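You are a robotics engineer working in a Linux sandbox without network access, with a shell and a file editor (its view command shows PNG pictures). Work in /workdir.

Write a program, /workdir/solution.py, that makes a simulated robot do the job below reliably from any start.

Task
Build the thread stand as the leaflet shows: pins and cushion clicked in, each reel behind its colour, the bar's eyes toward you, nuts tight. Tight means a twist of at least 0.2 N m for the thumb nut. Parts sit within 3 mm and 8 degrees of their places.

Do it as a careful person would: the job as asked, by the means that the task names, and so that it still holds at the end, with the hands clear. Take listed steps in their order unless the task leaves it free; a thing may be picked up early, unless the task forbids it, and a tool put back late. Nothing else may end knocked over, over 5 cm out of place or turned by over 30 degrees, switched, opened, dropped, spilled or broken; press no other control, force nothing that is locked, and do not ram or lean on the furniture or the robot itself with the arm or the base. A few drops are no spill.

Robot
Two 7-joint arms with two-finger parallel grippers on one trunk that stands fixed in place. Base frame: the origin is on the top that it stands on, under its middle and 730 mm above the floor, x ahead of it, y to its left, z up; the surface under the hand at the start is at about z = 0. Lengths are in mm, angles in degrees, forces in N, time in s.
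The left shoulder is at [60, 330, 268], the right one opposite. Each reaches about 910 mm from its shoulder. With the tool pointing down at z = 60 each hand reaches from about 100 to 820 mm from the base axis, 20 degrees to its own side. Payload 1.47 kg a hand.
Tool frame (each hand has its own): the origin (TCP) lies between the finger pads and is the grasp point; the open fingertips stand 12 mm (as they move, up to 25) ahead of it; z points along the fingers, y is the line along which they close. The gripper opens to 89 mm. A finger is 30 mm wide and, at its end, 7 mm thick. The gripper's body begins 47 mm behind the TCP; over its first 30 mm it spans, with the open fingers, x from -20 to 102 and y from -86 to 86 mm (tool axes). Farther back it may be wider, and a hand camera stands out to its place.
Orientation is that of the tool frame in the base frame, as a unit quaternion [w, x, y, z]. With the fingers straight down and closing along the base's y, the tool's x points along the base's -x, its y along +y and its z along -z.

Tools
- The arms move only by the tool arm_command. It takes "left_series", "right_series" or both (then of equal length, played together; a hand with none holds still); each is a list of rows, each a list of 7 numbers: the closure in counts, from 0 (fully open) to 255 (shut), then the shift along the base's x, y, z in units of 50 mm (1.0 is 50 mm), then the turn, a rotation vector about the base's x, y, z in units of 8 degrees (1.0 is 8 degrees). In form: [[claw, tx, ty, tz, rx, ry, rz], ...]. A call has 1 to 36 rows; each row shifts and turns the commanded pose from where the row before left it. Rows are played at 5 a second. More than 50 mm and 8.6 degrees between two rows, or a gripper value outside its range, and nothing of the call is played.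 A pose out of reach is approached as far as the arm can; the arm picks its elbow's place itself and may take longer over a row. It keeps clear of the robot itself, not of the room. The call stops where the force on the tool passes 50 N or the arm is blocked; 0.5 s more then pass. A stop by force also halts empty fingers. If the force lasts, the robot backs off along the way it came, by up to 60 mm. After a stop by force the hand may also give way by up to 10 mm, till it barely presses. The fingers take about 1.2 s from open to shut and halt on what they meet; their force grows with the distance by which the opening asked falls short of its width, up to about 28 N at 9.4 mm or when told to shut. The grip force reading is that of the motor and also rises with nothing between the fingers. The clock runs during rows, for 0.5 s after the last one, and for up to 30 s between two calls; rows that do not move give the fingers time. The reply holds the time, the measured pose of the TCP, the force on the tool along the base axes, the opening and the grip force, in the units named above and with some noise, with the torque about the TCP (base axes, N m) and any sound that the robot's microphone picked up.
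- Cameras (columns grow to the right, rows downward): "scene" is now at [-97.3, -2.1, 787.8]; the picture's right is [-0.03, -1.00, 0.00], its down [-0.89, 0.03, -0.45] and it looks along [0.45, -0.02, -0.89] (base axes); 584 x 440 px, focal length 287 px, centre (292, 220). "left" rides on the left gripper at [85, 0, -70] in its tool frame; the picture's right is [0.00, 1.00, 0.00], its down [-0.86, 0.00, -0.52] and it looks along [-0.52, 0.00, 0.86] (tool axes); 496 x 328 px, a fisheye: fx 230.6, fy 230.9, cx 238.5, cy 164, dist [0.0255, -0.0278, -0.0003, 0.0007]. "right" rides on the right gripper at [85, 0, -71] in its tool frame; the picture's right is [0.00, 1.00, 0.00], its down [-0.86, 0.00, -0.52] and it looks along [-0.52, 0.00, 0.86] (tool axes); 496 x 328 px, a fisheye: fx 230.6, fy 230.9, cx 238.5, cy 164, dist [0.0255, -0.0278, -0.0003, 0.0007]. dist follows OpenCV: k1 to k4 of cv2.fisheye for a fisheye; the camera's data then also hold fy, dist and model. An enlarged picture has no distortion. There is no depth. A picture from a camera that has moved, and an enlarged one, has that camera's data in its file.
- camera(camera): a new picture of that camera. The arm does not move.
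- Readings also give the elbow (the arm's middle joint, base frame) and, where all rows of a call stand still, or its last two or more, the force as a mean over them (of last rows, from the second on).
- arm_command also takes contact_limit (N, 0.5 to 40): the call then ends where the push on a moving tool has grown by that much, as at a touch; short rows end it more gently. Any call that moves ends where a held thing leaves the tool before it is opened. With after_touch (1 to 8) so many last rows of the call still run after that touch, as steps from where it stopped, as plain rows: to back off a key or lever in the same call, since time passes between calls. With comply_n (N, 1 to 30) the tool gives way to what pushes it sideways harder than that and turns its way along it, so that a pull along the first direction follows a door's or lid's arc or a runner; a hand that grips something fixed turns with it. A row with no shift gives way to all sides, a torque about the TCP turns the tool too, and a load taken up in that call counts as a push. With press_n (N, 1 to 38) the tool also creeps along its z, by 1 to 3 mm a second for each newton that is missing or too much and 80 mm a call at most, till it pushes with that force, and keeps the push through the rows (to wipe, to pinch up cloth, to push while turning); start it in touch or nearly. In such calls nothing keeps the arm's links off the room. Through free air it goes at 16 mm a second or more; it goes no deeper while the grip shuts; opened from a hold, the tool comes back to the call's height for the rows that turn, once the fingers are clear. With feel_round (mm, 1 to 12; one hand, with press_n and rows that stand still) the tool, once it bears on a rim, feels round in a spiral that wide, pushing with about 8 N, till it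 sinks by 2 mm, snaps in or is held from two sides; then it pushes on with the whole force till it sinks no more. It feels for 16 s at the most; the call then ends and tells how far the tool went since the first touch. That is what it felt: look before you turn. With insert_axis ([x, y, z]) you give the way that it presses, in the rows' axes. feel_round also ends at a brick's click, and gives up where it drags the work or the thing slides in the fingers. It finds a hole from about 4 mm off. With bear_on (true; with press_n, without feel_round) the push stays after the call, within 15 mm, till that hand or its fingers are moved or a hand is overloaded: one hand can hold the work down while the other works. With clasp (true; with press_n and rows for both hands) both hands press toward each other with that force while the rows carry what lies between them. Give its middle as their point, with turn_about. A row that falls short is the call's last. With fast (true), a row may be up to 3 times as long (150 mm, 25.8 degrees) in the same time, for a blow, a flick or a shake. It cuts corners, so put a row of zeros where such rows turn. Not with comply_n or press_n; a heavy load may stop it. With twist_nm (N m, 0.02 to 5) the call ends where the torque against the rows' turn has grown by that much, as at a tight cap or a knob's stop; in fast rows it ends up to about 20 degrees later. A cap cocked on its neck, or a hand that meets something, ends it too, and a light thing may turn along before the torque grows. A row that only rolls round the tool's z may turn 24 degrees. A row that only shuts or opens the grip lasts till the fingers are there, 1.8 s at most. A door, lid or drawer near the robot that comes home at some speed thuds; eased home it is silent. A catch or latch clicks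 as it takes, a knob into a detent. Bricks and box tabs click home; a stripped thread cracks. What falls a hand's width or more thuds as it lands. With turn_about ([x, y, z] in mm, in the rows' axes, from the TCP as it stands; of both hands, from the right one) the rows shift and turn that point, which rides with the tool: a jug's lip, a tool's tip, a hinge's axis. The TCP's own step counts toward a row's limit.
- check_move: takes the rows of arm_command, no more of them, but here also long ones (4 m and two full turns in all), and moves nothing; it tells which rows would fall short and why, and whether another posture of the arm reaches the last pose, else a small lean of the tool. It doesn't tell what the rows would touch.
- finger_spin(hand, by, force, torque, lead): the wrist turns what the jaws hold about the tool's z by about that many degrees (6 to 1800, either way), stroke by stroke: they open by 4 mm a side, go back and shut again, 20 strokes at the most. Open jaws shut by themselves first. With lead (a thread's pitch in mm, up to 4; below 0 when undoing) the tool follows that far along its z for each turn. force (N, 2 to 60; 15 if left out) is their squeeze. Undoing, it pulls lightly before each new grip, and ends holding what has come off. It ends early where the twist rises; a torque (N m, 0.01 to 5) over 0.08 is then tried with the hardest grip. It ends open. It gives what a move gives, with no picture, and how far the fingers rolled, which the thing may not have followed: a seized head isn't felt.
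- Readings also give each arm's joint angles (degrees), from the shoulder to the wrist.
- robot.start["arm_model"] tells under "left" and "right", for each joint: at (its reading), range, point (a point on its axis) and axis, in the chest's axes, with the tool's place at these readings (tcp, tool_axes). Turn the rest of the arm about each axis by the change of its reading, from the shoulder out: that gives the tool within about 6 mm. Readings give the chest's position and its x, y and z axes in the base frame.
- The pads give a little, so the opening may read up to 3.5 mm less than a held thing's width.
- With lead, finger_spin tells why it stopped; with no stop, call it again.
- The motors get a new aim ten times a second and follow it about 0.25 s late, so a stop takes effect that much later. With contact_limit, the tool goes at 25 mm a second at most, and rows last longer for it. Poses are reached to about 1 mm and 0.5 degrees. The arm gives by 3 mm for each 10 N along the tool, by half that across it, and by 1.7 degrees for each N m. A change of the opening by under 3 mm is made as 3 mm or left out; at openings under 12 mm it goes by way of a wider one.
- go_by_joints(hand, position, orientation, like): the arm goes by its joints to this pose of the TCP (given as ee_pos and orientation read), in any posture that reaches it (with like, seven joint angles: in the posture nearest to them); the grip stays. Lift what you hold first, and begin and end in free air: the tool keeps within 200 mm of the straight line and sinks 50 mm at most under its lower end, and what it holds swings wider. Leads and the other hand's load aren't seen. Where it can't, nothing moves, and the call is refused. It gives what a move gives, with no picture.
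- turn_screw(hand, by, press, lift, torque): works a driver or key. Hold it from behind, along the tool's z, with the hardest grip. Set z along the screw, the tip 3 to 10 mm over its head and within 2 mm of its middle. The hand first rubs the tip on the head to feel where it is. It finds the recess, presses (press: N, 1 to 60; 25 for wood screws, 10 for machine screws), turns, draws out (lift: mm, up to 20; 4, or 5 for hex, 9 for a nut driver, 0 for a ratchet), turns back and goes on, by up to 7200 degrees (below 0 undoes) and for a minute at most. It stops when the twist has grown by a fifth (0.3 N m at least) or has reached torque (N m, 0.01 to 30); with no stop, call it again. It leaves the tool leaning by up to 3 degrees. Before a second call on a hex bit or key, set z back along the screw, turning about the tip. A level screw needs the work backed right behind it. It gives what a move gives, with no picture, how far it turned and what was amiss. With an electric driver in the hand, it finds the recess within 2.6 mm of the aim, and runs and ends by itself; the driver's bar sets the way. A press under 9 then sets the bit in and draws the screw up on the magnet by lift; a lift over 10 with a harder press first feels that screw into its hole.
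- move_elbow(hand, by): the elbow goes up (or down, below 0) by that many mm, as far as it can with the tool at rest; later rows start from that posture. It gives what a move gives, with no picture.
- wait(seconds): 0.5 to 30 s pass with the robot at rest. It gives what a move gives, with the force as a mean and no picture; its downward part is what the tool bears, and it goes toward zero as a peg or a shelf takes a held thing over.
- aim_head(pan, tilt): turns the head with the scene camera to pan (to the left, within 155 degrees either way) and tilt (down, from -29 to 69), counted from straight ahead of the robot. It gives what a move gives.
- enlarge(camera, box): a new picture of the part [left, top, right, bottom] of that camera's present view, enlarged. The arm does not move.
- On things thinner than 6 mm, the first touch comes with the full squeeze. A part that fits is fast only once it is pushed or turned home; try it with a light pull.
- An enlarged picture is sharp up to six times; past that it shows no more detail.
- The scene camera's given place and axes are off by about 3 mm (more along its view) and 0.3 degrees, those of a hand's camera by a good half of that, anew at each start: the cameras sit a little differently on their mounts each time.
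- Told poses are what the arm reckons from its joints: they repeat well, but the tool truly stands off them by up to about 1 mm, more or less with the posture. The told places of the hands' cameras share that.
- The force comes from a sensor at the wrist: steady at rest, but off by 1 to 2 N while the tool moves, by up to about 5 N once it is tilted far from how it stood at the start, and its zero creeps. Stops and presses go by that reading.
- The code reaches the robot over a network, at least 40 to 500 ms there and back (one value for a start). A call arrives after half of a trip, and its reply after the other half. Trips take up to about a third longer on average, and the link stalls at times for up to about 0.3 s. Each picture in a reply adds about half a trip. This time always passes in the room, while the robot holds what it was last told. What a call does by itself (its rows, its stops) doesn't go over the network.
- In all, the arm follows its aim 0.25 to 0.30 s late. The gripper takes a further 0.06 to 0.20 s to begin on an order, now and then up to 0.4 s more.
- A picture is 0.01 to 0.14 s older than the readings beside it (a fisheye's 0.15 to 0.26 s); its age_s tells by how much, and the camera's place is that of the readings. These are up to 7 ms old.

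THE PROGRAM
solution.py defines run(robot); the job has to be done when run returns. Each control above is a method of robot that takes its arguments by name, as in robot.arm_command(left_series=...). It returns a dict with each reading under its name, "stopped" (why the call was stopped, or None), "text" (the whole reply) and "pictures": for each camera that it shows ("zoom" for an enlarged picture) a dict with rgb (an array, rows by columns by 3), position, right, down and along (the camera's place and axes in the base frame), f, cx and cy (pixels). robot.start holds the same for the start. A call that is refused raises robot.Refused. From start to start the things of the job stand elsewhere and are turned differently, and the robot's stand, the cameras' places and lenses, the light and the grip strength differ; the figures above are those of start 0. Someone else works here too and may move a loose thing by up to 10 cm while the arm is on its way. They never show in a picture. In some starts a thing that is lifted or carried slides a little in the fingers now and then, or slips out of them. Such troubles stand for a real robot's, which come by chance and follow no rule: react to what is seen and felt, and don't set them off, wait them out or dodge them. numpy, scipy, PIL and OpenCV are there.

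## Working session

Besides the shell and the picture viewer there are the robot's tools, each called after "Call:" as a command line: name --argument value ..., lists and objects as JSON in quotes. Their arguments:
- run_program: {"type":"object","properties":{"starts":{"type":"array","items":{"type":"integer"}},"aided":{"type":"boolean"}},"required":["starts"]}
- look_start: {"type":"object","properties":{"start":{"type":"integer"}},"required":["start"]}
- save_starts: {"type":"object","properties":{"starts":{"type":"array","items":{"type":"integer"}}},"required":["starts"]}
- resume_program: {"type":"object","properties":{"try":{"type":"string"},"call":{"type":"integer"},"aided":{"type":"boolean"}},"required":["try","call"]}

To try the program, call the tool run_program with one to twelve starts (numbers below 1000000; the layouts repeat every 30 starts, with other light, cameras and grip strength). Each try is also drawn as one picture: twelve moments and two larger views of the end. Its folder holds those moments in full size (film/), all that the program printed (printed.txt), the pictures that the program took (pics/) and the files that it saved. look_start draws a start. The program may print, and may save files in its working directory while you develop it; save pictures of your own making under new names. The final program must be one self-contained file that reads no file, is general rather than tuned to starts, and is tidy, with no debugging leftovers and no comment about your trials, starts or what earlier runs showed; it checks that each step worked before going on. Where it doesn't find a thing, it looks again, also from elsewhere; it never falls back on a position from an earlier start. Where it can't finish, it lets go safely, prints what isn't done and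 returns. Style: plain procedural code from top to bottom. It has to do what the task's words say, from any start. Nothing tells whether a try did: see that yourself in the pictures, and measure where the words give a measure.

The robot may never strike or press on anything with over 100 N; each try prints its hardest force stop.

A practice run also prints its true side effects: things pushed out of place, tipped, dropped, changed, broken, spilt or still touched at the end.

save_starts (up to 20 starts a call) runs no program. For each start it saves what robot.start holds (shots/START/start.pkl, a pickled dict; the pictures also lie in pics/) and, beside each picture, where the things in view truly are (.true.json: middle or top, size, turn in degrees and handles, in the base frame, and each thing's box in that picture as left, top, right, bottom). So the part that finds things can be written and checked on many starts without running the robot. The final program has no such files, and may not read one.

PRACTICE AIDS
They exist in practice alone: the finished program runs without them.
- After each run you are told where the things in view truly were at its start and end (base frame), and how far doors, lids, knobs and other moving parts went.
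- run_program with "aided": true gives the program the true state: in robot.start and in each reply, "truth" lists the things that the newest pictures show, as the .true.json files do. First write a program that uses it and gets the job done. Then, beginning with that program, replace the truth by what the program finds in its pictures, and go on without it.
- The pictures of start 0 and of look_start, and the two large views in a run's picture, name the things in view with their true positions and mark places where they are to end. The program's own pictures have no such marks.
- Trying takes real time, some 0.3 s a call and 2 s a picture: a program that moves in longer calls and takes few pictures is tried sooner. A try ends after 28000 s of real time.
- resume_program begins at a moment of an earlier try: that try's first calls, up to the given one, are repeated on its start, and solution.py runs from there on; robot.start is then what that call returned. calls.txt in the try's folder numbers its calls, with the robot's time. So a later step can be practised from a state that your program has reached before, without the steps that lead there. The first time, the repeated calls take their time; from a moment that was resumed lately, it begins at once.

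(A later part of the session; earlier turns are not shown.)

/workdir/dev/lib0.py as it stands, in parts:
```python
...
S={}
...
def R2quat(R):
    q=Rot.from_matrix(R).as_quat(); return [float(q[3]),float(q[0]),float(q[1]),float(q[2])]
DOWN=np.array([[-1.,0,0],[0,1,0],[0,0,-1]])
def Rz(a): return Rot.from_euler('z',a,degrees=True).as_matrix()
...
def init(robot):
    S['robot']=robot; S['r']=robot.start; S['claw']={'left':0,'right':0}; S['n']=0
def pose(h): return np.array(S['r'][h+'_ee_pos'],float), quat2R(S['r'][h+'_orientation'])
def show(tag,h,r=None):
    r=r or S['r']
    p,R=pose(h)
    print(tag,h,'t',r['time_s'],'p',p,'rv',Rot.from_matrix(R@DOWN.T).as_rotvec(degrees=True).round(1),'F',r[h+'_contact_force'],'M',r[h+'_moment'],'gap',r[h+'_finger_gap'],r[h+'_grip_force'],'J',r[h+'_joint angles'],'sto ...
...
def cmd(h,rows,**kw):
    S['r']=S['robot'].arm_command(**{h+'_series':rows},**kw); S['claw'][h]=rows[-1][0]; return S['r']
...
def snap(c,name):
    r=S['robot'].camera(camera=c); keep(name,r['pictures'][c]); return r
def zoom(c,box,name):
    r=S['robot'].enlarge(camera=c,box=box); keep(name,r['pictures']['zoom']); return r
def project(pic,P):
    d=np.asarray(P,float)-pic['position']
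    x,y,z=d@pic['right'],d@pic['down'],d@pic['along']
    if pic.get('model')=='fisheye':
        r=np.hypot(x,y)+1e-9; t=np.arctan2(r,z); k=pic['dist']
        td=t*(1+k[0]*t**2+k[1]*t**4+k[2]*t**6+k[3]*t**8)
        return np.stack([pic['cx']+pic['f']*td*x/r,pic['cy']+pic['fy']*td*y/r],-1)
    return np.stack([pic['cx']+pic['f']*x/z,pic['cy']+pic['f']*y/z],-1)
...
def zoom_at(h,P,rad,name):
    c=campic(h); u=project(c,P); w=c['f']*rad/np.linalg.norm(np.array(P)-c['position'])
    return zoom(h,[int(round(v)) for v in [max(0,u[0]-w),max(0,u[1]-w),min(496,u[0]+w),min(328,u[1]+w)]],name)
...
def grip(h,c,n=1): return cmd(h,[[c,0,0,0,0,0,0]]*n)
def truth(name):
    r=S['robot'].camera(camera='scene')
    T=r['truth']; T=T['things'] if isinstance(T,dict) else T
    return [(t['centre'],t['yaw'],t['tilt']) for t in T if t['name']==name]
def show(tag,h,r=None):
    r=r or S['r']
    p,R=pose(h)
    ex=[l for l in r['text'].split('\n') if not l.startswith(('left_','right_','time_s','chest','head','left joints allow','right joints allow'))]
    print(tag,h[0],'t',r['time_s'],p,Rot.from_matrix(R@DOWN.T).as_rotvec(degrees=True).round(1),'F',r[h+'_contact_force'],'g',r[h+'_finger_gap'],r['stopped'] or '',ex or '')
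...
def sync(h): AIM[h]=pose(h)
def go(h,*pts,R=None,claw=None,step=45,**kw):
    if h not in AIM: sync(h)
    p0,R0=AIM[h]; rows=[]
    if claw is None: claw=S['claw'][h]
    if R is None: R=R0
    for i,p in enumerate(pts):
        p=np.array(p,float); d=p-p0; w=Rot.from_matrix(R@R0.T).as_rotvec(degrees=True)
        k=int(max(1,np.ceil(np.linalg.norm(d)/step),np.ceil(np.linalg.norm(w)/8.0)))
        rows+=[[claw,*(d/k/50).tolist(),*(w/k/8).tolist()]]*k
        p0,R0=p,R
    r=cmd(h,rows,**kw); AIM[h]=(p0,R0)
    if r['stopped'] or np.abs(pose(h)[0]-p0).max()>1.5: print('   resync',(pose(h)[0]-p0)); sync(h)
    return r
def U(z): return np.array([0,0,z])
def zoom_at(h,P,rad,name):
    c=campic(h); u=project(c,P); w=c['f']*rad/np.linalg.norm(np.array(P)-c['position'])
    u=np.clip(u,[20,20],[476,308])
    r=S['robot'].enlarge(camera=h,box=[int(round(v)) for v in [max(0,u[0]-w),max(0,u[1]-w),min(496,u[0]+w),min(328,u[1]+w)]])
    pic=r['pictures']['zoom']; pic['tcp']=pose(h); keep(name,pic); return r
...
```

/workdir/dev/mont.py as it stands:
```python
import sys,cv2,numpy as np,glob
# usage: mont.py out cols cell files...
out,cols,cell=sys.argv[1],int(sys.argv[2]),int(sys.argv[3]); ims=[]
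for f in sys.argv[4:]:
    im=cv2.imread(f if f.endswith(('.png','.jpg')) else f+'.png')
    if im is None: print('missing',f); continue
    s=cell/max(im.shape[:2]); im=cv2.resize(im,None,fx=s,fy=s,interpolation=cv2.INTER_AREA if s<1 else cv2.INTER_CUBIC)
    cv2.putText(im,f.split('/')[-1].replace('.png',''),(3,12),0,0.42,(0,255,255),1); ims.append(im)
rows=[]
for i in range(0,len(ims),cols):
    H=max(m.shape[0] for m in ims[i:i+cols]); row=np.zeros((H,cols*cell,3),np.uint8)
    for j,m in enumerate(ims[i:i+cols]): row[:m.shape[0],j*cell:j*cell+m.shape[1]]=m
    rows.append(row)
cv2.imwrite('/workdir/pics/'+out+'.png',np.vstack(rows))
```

View /workdir/pics/a.png

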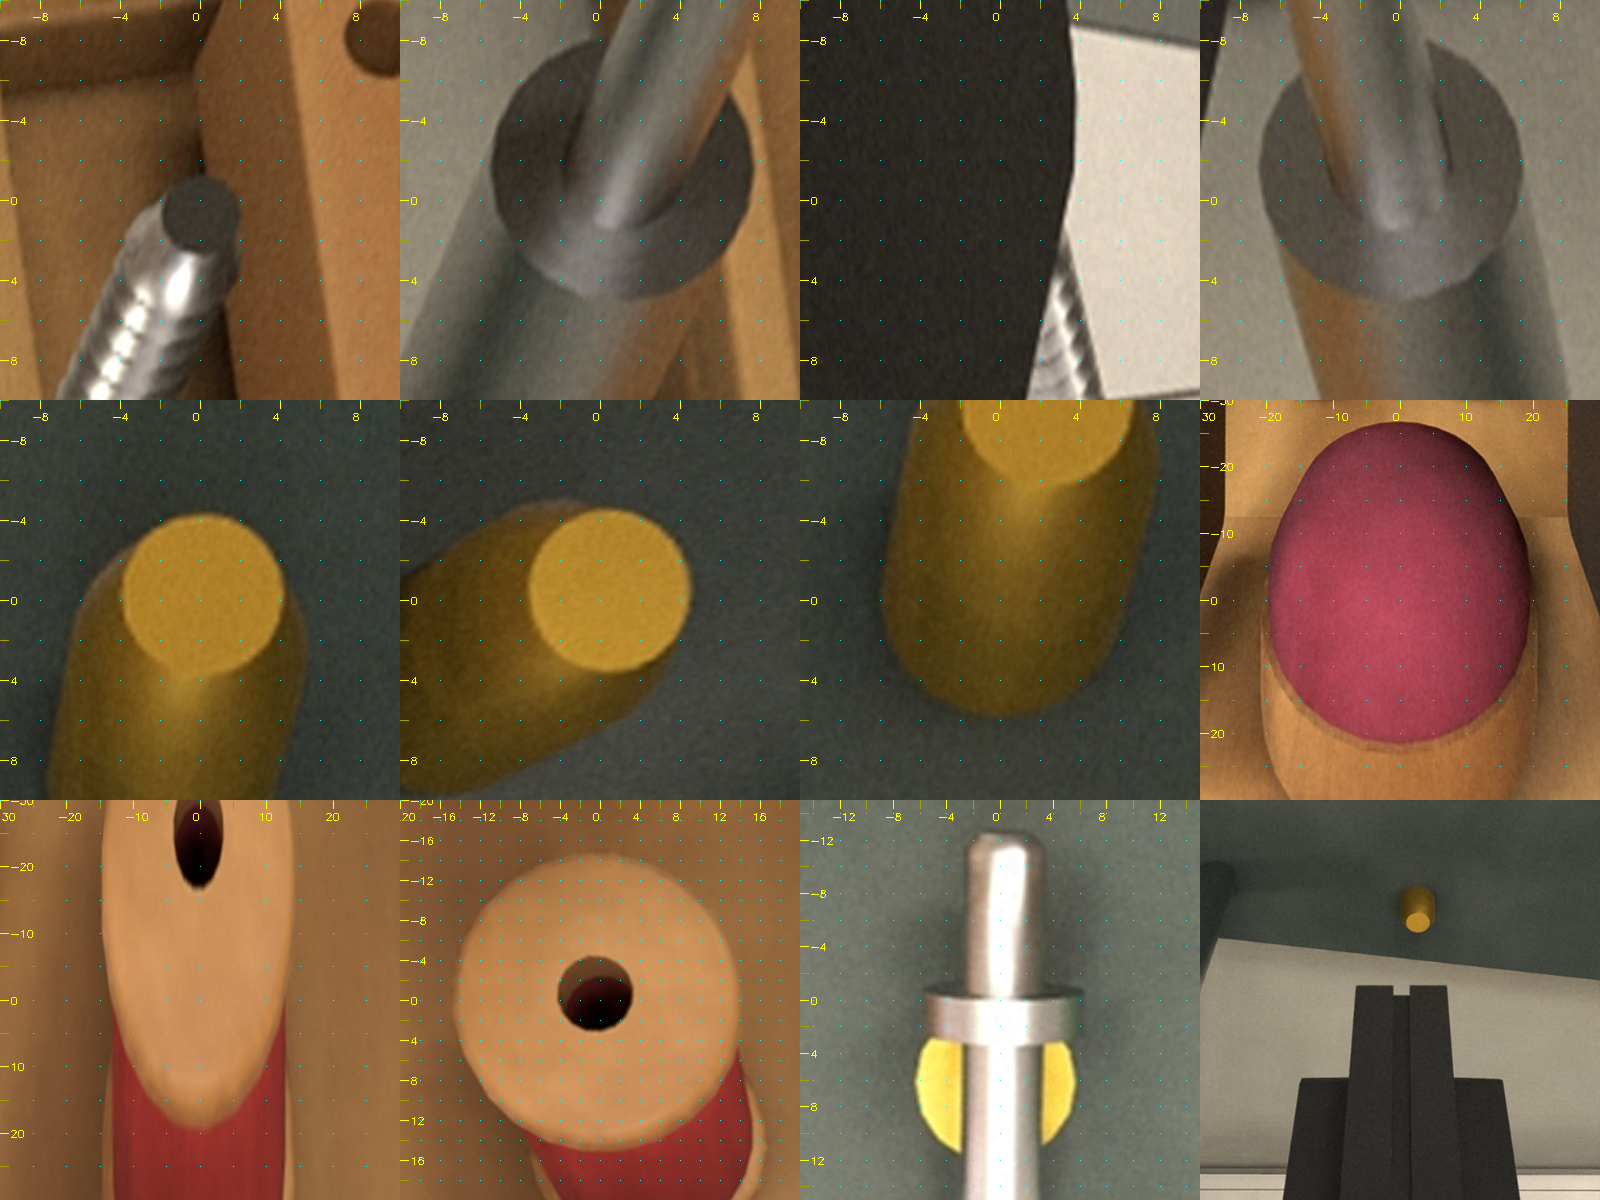

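```bash
cd /workdir; cat > dev/e8.py <<'EOF'
def run(robot):
    init(robot)
    h='right'
    go('left',[350,330,300],R=Rz(45)@DOWN)
    a=np.radians(-97.85); ex=np.array([np.cos(a),np.sin(a),0]); ey=np.array([-ex[1],ex[0],0]); C=np.array([352.9,6.04,0.]); RB=Rz(-7.85)@DOWN
    B=lambda x,y:C+x*ex+y*ey
    PINS=[(300,-265),(300,-310),(335,-265),(335,-310),(370,-265),(370,-310)]
    for i,(zg,off,mode) in enumerate([(47,[0,0,0],'feel'),(47,[2,1,0],'feel'),(47,[-2,-2,0],'feel'),(70,[0,0,0],'poke'),(70,[1,0,0],'poke'),(60,[-1.5,1.5,0],'feel')]):
        P=np.array([*PINS[i],0.]); H=B(-107.5+43*i,-30)+off; Q=Rz(-28)
        go(h,P+U(170),R=Q@DOWN,claw=205); go(h,P+U(zg),contact_limit=5); show('b',h); grip(h,255); show('c',h)
        go(h,P+U(170)); zoom_at(h,P+U(150),40,f'ph{i}'); go(h,H+U(170),R=Q@RB); go(h,H+U(zg+10)); show('e',h); zoom_at(h,H+U(25),25,f'pa{i}')
        go(h,H+U(zg-5),contact_limit=3,step=1.5); show('f',h)
        if mode=='poke': cmd(h,[[255,0,0,0,0,0,0]]*15,press_n=28)
        else: cmd(h,[[255,0,0,0,0,0,0]]*3,press_n=28,feel_round=4)
        show('g',h); sync(h)
        p=pose(h)[0]
        grip(h,215); show('h',h); go(h,p+U(110))
    print(truth('reel pin'))
    # thimble
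    P=np.array([392,-391,0.]); H=B(45,42)
    go(h,P+U(170),R=Rz(-30)@DOWN,claw=150); go(h,P+U(32)); zoom_at(h,P+U(10),30,'t0'); grip(h,255); show('thim',h); go(h,P+U(170)); zoom_at(h,P+U(150),35,'t1')
    go(h,H+U(170),R=RB); go(h,H+U(66)); zoom_at(h,H+U(30),35,'t2')
    go(h,H+U(42),contact_limit=3,step=2); show('f',h); grip(h,170); go(h,H+U(170)); print(truth('thimble'))
    # bar
    P=np.array([405,-215,0.]); H=B(0,42)
    go(h,P+U(170),R=DOWN,claw=150); zoom_at(h,P+U(26),150,'b0'); go(h,P+U(40)); zoom_at(h,P+U(26),60,'b1'); grip(h,255); show('bar',h); snap(h,'b2'); go(h,P+U(190)); snap(h,'b3')
    go(h,H+U(190),R=Rz(-90)@RB); go(h,H+U(160)); snap(h,'b4'); show('over',h); zoom('scene',[240,150,350,232],'b5')
    go(h,H+U(125),contact_limit=4,step=2); show('f',h); grip(h,170); go(h,H+U(200)); print(truth('guide bar'))
    for i,(P,H) in enumerate([([516,-265,0],B(115,42)),([516,-310,0],B(-115,42))]):
        P=np.array(P,float)
        go(h,P+U(190),R=Rz(-10)@DOWN,claw=130); go(h,P+U(90)); zoom_at(h,P+U(12),45,f'n0{i}'); go(h,P+U(33),contact_limit=4); show('n',h); grip(h,255); show('nut',h); go(h,P+U(190)); zoom_at(h,P+U(165),35,f'n1{i}')
        go(h,H+U(190),R=RB); go(h,H+U(158)); zoom_at(h,H+U(130),35,f'n2{i}'); go(h,H+U(145),contact_limit=3,step=1); show('f',h)
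        for k in range(6):
            S['r']=robot.finger_spin(hand=h,by=1800,force=20,torque=0.3,lead=1.0); show('spin',h); print(S['r'][h+'_moment'],S['r'][h+'_joint angles'])
            if S['r']['stopped']: break
        sync(h); S['claw'][h]=130; p=pose(h)[0]; go(h,p+U(45)); zoom_at(h,H+U(120),30,f'n3{i}')
    go(h,[350,-330,250],R=Rz(-45)@DOWN)
    zoom('scene',[240,150,350,232],'end')
EOF
cat dev/lib0.py dev/e8.py > solution.py
```

```text
(no output)
```

Call:
run_program --starts '[16]' --aided true

```text
start 16: the program ran to its end; ended at 443 s after 135 calls; force stops 0; side effects: none; picture: runs/011_start16/film.png
truly, at the start (base frame, mm): thread stand base middle [352.0, 6.0, 64.0], turned -98.0 degrees; cotton reel middle [375.0, 223.0, 30.0], turned 0.0 degrees; cotton reel middle [315.0, 287.0, 30.0], turned 0.0 degrees; cotton reel middle [435.0, 223.0, 30.0], turned 0.0 degrees; cotton reel middle [315.0, 223.0, 30.0], turned 0.0 degrees; cotton reel middle [435.0, 287.0, 30.0], turned 0.0 degrees; cotton reel middle [375.0, 287.0, 30.0], turned 0.0 degrees; thimble middle [392.0, -391.0, 11.0], turned 108.0 degrees; guide bar middle [405.0, -220.0, 20.0], turned 0.0 degrees; reel pin middle [300.0, -265.0, 45.0], turned 0.0 degrees; reel pin middle [300.0, -310.0, 45.0], turned 0.0 degrees; reel pin middle [335.0, -265.0, 45.0], turned 0.0 degrees; reel pin middle [335.0, -310.0, 45.0], turned 0.0 degrees; reel pin middle [370.0, -265.0, 45.0], turned 0.0 degrees; reel pin middle [370.0, -310.0, 45.0], turned 0.0 degrees; pin cushion middle [419.0, -288.0, 30.0], turned 0.0 degrees
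truly, at the end (base frame, mm): thread stand base middle [352.0, 6.0, 64.0], turned -98.0 degrees; cotton reel middle [375.0, 223.0, 30.0], turned 0.0 degrees; cotton reel middle [315.0, 287.0, 30.0], turned 0.0 degrees; cotton reel middle [435.0, 223.0, 30.0], turned 0.0 degrees; cotton reel middle [315.0, 223.0, 30.0], turned 0.0 degrees; cotton reel middle [435.0, 287.0, 30.0], turned 0.0 degrees; cotton reel middle [375.0, 287.0, 30.0], turned 0.0 degrees; thimble middle [387.0, -45.0, 27.0], turned 131.0 degrees; guide bar middle [441.0, -13.0, 6.0], turned -99.0 degrees; reel pin middle [337.0, 117.0, 42.0], turned -38.0 degrees; reel pin middle [331.0, 74.0, 42.0], turned -8.0 degrees; reel pin middle [325.0, 32.0, 42.0], turned -8.0 degrees; reel pin middle [319.0, -11.0, 42.0], turned -9.0 degrees; reel pin middle [344.0, -77.0, 21.0], turned 89.0 degrees; reel pin middle [308.0, -96.0, 42.0], turned -21.0 degrees; pin cushion middle [417.0, -287.0, 30.0], turned 0.0 degrees
ol went since the first touch: [2.7, -3.5, -11.1]', 'heard: snap']
h r t 148.6 [308.9 -97.2  43.5] [  0.    0.5 -36.4] F [-0.2, -0.1, -0.3] g 14.1  
[([337.0, 117.0, 42.0], -38.0, 0), ([331.0, 74.0, 42.0], -9.0, 0), ([325.0, 31.0, 42.0], -8.0, 0), ([320.0, -11.0, 42.0], -9.0, 1), ([344.0, -77.0, 21.0], 92.0, 93), ([307.0, -96.0, 42.0], -21.0, 1)]
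   resync [-0.1  1.7 -0.3]
thim r t 156.9 [ 391.3 -392.3   32. ] [ -0.1  -0.1 -30. ] F [-0.2, 0.0, 0.1] g 17.6  
   resync [-1.2 -1.7  0.3]
   resync [ 0.8  0.7 16.5]
f r t 165.7 [389.2 -43.6  58.5] [ 0.1  0.  -7.8] F [-0.3, 0.1, -0.2] g 17.6  row 6 (right hand): touch 
[([387.0, -45.0, 27.0], 130.0, 0)]
bar r t 174.2 [ 405.4 -215.4   39.5] [0.  0.1 0.1] F [0.0, 0.1, 0.0] g 17.9  
over r t 180.3 [394.7   0.2 159.3] [  0.1  -0.1 -97.9] F [-0.4, 0.0, -0.5] g 17.9  
   resync [ 0.3  0.6 27.4]
f r t 182.6 [394.8   0.9 152.4] [  0.1  -0.1 -98. ] F [-0.3, -0.1, 0.7] g 17.9  row 7 (right hand): touch 
[([391.0, 3.0, 133.0], -98.0, 0)]
   resync [-0.3  0.   3.2]
n r t 192.9 [ 515.7 -265.    36.2] [ 0.   0.  -9.8] F [-0.1, 0.0, -0.2] g 44.0  row 2 (right hand): touch 
nut r t 194.3 [ 515.7 -264.8   36.3] [ 0.   0.  -9.8] F [-0.1, 0.0, 0.0] g 26.4  
   resync [1.9 1.3 7.8]
   resync [ 1.5  1.3 20.8]
f r t 199.8 [ 380.3 -112.3  165.8] [ 0.2 -0.2 -8. ] F [-0.1, 0.0, 0.4] g 24.8  row 3 (right hand): touch 
spin r t 266.8 [ 379.  -112.6  162.5] [  -0.1    0.1 -128.3] F [0.1, 0.1, -0.2] g 0.0 the grip shut on nothing ['heard: thud', 'fingers rolled: 1020.0', 'strokes: 6']
[0.0, 0.03, 0.01] [22.8, -11.2, 11.2, 140.2, 2.9, 50.9, -19.7]
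n r t 276.1 [ 515.4 -311.3   32.1] [  0.3   0.2 -10. ] F [-0.2, 0.1, -0.4] g 44.0  
nut r t 277.5 [ 515.5 -311.3   32.4] [  0.2   0.2 -10. ] F [-0.3, 0.1, -0.1] g 24.8  
   resync [-0.2 -0.   4.3]
f r t 287.2 [410.  114.2 149.3] [ 0.1  0.1 -8.1] F [0.7, 0.0, -0.2] g 24.8  row 10 (right hand): touch 
spin r t 352.7 [409.1 114.2 146.6] [ 0.1  0.2 41.8] F [-0.2, -0.1, -0.4] g 38.1  ['fingers rolled: 1210.0', 'strokes: 7']
[0.03, -0.03, 0.02] [87.6, 29.1, -42.5, 100.1, 22.6, 59.7, 175.2]
spin r t 414.6 [408.5 114.3 143.6] [ 0.1  0.1 41. ] F [-0.2, 0.0, -0.5] g 38.1  ['fingers rolled: 900.0', 'strokes: 6']
[0.0, -0.02, 0.01] [88.5, 29.6, -43.6, 100.4, 23.5, 59.5, 175.5]
spin r t 437.8 [409.3 114.6 143.5] [  -0.     0.3 -142.8] F [-0.3, 0.1, -0.4] g 38.1 the twist at the wrist rose to the torque asked for ['fingers rolled: 54.0', 'strokes: 2']
[0.0, -0.03, 0.01] [58.2, 23.0, -7.4, 101.2, 3.7, 56.0, 12.1]
```

```bash
cd /workdir/runs/011_start16; grep -v '^[ceh] r\|resync' printed.txt | head -32; python3 ../../dev/mont.py a 5 320 ph0 pa0 pa3 pa5 t0 t2 b0 b1 b3 b4 b5 n00 n20 n30 end
```

```text
b r t 9.8 [ 300.  -264.9   47.1] [  0.    0.2 -27.9] F [-0.2, 0.0, 0.2] g 17.3  
f r t 18.1 [337.3 116.3  53.8] [ -0.1   0.2 -35.9] F [-1.0, -0.8, 0.1] g 6.1  row 4 (right hand): touch 
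g r t 21.3 [337.3 116.3  43.6] [  0.1   0.5 -36. ] F [-1.0, -0.9, -0.1] g 6.1  row 3 (right hand): it sank and bears again, or is held from two sides ['the right tool went since the first touch: [-0.2, -0.4, -8.5]', 'heard: snap']
b r t 32.2 [ 300.4 -310.1   46.7] [  0.1  -0.1 -28. ] F [-0.3, 0.0, 0.0] g 16.8  
f r t 40.2 [334.7  75.6  55. ] [ -0.2  -0.1 -35.9] F [0.0, 0.0, 0.3] g 6.1  row 4 (right hand): touch 
g r t 47.1 [332.   73.4  43.7] [ -0.7  -0.2 -35.9] F [0.2, 0.6, 1.4] g 6.1  row 3 (right hand): it sank and bears again, or is held from two sides ['the right tool went since the first touch: [-3.0, -2.3, -11.4]', 'heard: snap']
b r t 59.0 [ 335.8 -265.2   47. ] [ -0.2   0.3 -28.1] F [0.0, -0.2, -0.1] g 16.8  
f r t 67.3 [324.9  28.9  55. ] [ -0.1   0.2 -35.7] F [-0.3, -0.2, 0.4] g 6.1  row 4 (right hand): touch 
g r t 71.0 [326.1  30.8  43.5] [  0.    0.2 -35.7] F [0.4, -0.4, 0.8] g 6.1  row 3 (right hand): it sank and bears again, or is held from two sides ['the right tool went since the first touch: [0.1, 0.2, -7.8]', 'heard: snap']
b r t 81.3 [ 334.4 -309.4   70.3] [ -0.2   0.  -28.1] F [-0.1, 0.0, -0.3] g 16.8  
f r t 89.7 [320.4 -11.5  77.2] [ -0.2   0.1 -35.5] F [0.2, -1.2, -0.3] g 6.1  row 4 (right hand): touch 
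g r t 93.4 [320.5 -11.5  43.4] [ -0.5   0.3 -35.5] F [-8.4, -11.0, 26.9] g 6.1  ['heard: snap']
b r t 103.8 [ 370.2 -264.6   69.7] [ -0.2   0.2 -28.2] F [0.0, -0.2, -0.1] g 16.8  
f r t 112.5 [315.6 -53.4  77.3] [ -0.3   0.  -35.6] F [0.1, -0.1, 0.3] g 6.1  row 3 (right hand): touch 
g r t 116.2 [316.9 -52.3  54.5] [ -0.3   0.1 -35.6] F [-7.0, -8.5, 28.1] g 6.1  
b r t 127.7 [ 370.7 -310.9   60.1] [  0.    0.  -28.4] F [-0.3, 0.1, -0.1] g 16.8  
f r t 138.4 [306.3 -94.7  55.2] [  0.3   0.  -36.3] F [-0.1, 0.1, -0.4] g 5.6  row 15 (right hand): touch 
g r t 146.2 [309.7 -98.   43.8] [  0.    0.5 -36.4] F [-0.3, 0.7, 1.6] g 5.6  row 3 (right hand): it sank and bears again, or is held from two sides ['the right tool went since the first touch: [2.7, -3.5, -11.1]', 'heard: snap']
[([337.0, 117.0, 42.0], -38.0, 0), ([331.0, 74.0, 42.0], -9.0, 0), ([325.0, 31.0, 42.0], -8.0, 0), ([320.0, -11.0, 42.0], -9.0, 1), ([344.0, -77.0, 21.0], 92.0, 93), ([307.0, -96.0, 42.0], -21.0, 1)]
thim r t 156.9 [ 391.3 -392.3   32. ] [ -0.1  -0.1 -30. ] F [-0.2, 0.0, 0.1] g 17.6  
f r t 165.7 [389.2 -43.6  58.5] [ 0.1  0.  -7.8] F [-0.3, 0.1, -0.2] g 17.6  row 6 (right hand): touch 
[([387.0, -45.0, 27.0], 130.0, 0)]
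bar r t 174.2 [ 405.4 -215.4   39.5] [0.  0.1 0.1] F [0.0, 0.1, 0.0] g 17.9  
over r t 180.3 [394.7   0.2 159.3] [  0.1  -0.1 -97.9] F [-0.4, 0.0, -0.5] g 17.9  
f r t 182.6 [394.8   0.9 152.4] [  0.1  -0.1 -98. ] F [-0.3, -0.1, 0.7] g 17.9  row 7 (right hand): touch 
[([391.0, 3.0, 133.0], -98.0, 0)]
n r t 192.9 [ 515.7 -265.    36.2] [ 0.   0.  -9.8] F [-0.1, 0.0, -0.2] g 44.0  row 2 (right hand): touch 
nut r t 194.3 [ 515.7 -264.8   36.3] [ 0.   0.  -9.8] F [-0.1, 0.0, 0.0] g 26.4  
f r t 199.8 [ 380.3 -112.3  165.8] [ 0.2 -0.2 -8. ] F [-0.1, 0.0, 0.4] g 24.8  row 3 (right hand): touch 
spin r t 266.8 [ 379.  -112.6  162.5] [  -0.1    0.1 -128.3] F [0.1, 0.1, -0.2] g 0.0 the grip shut on nothing ['heard: thud', 'fingers rolled: 1020.0', 'strokes: 6']
[0.0, 0.03, 0.01] [22.8, -11.2, 11.2, 140.2, 2.9, 50.9, -19.7]
n r t 276.1 [ 515.4 -311.3   32.1] [  0.3   0.2 -10. ] F [-0.2, 0.1, -0.4] g 44.0  
```

View /workdir/pics/a.png

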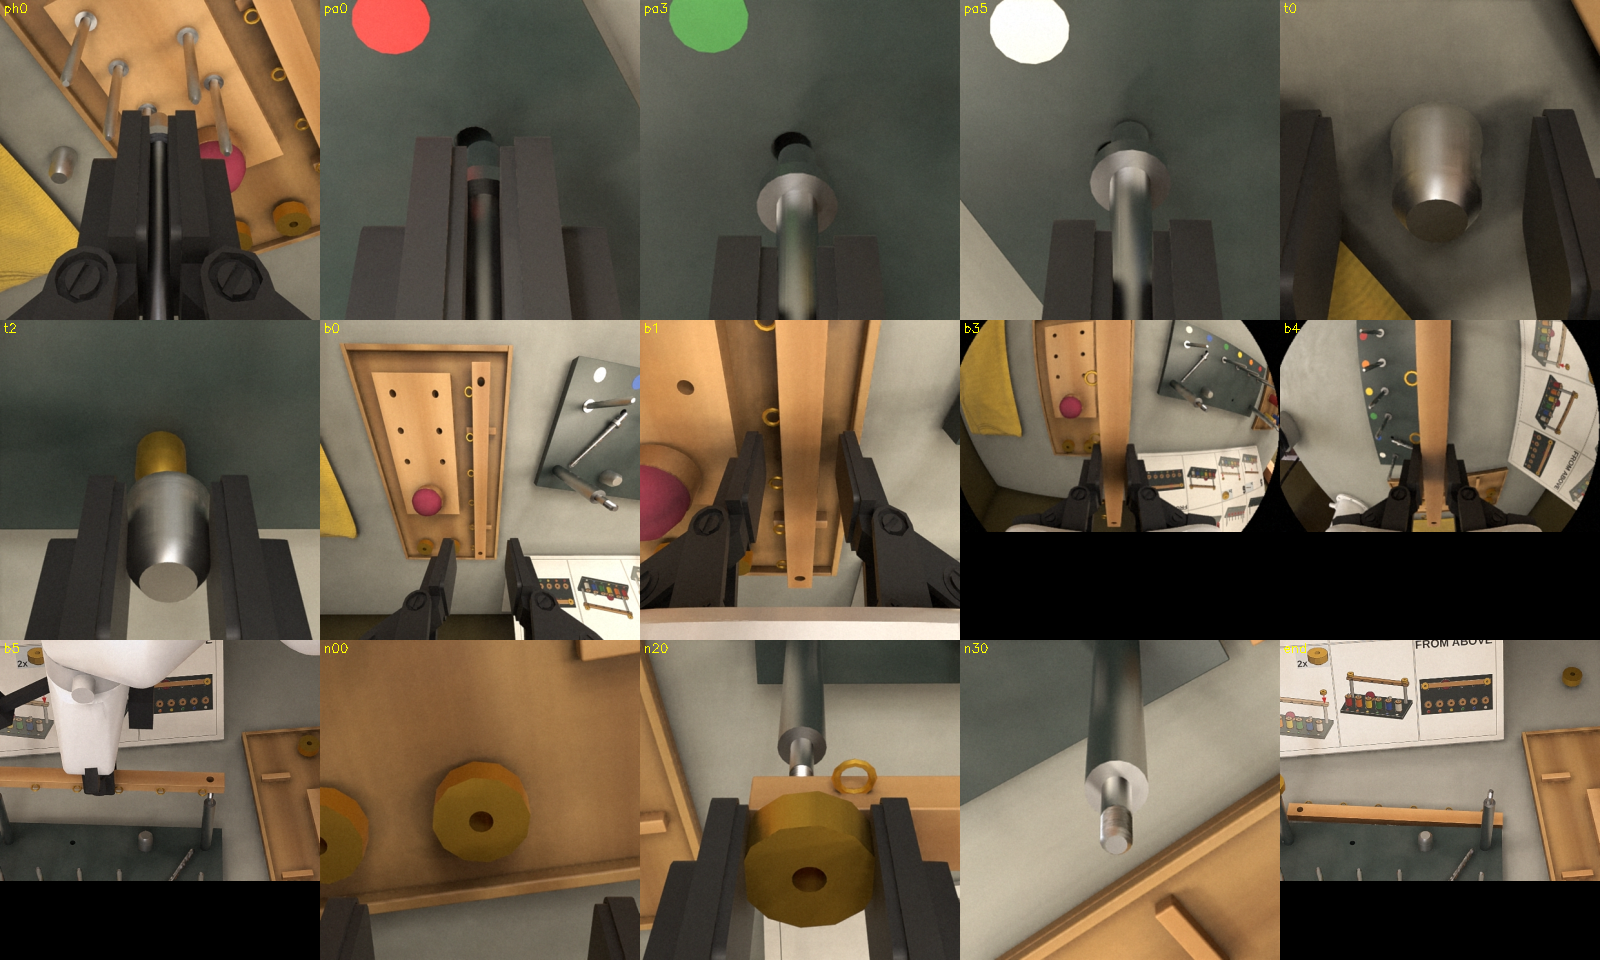

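```bash
cd /workdir; cat > dev/e9.py <<'EOF'
def park(robot):
    for h,s in (('left',1),('right',-1)):
        p,R=pose(h); go(h,[min(p[0],400),p[1],380])
    for h,s in (('right',-1),('left',1)):
        try:
            S['r']=robot.go_by_joints(hand=h,position=[330,430*s,350],orientation=R2quat(Rz(90*s)@DOWN),like=[-20,-25,0,118,0,85,-110])
        except robot.Refused as e: print('REFUSED',h,e)
        sync(h)
def near(name,P):
    L=[t for t in S['r']['truth'] if t['name']==name]
    return min(L,key=lambda t:np.linalg.norm(np.array(t['centre'])-P))
def run(robot):
    init(robot); park(robot)
    S['r']=robot.aim_head(pan=0,tilt=63)
    r=snap('scene','s0'); pic=r['pictures']['scene']; S['r']=r
    pickle.dump(r['truth'],open('truth.pkl','wb'))
    for i,y in enumerate((300,0,-300)):
        u=project(pic,[340,y,0]); zoom('scene',[int(u[0]-75),int(u[1]-60),int(u[0]+75),int(u[1]+53)],f'z{i}')
    T={}
    for t in r['truth']: T.setdefault(t['name'],[]).append(t)
    log=[]
    for h,name,zg,c,yaw in (('left','cotton reel',64,135,20),('right','reel pin',47,205,-28)):
        for t in sorted(T[name],key=lambda t:t['centre'][0]):
            P=np.array(t['centre'][:2]+[0.])
            go(h,P+U(200),R=Rz(yaw)@DOWN,claw=c); q=near(name,P+U(40))
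            if np.abs(np.array(q['centre'][:2])-P[:2]).max()>3: log.append(f'{name} moved {q["centre"]} {P}'); continue
            go(h,P+U(zg),contact_limit=6); grip(h,255); o0=np.array(near(name,P+U(40))['centre'])-pose(h)[0]
            for k,W in enumerate((P+U(200),[P[0],P[1]*.3,200],P+U(200),P+U(zg+20))):
                r=go(h,W); p=pose(h)[0]; q=near(name,p+o0); d=np.array(q['centre'])-p-o0
                if np.abs(d).max()>1.6 or q['tilt']>1 or r['stopped']: log.append(f'{name} leg{k} t{r["time_s"]} at {p} d{d} tilt{q["tilt"]} g{r[h+"_finger_gap"]} {r["stopped"]}')
                if r['stopped']: break
            else:
                go(h,P+U(zg)-d,contact_limit=4)
            grip(h,c); p=pose(h)[0]; go(h,[p[0],p[1],200])
        go(h,[330,430*np.sign(yaw),300])
    open('log.txt','w').write('\n'.join(log)+'\n')
EOF
sed -i "s/print('   resync',(pose(h)\[0\]-p0)); //" dev/lib0.py; cat dev/lib0.py dev/e9.py > solution.py
```

```text
(no output)
```

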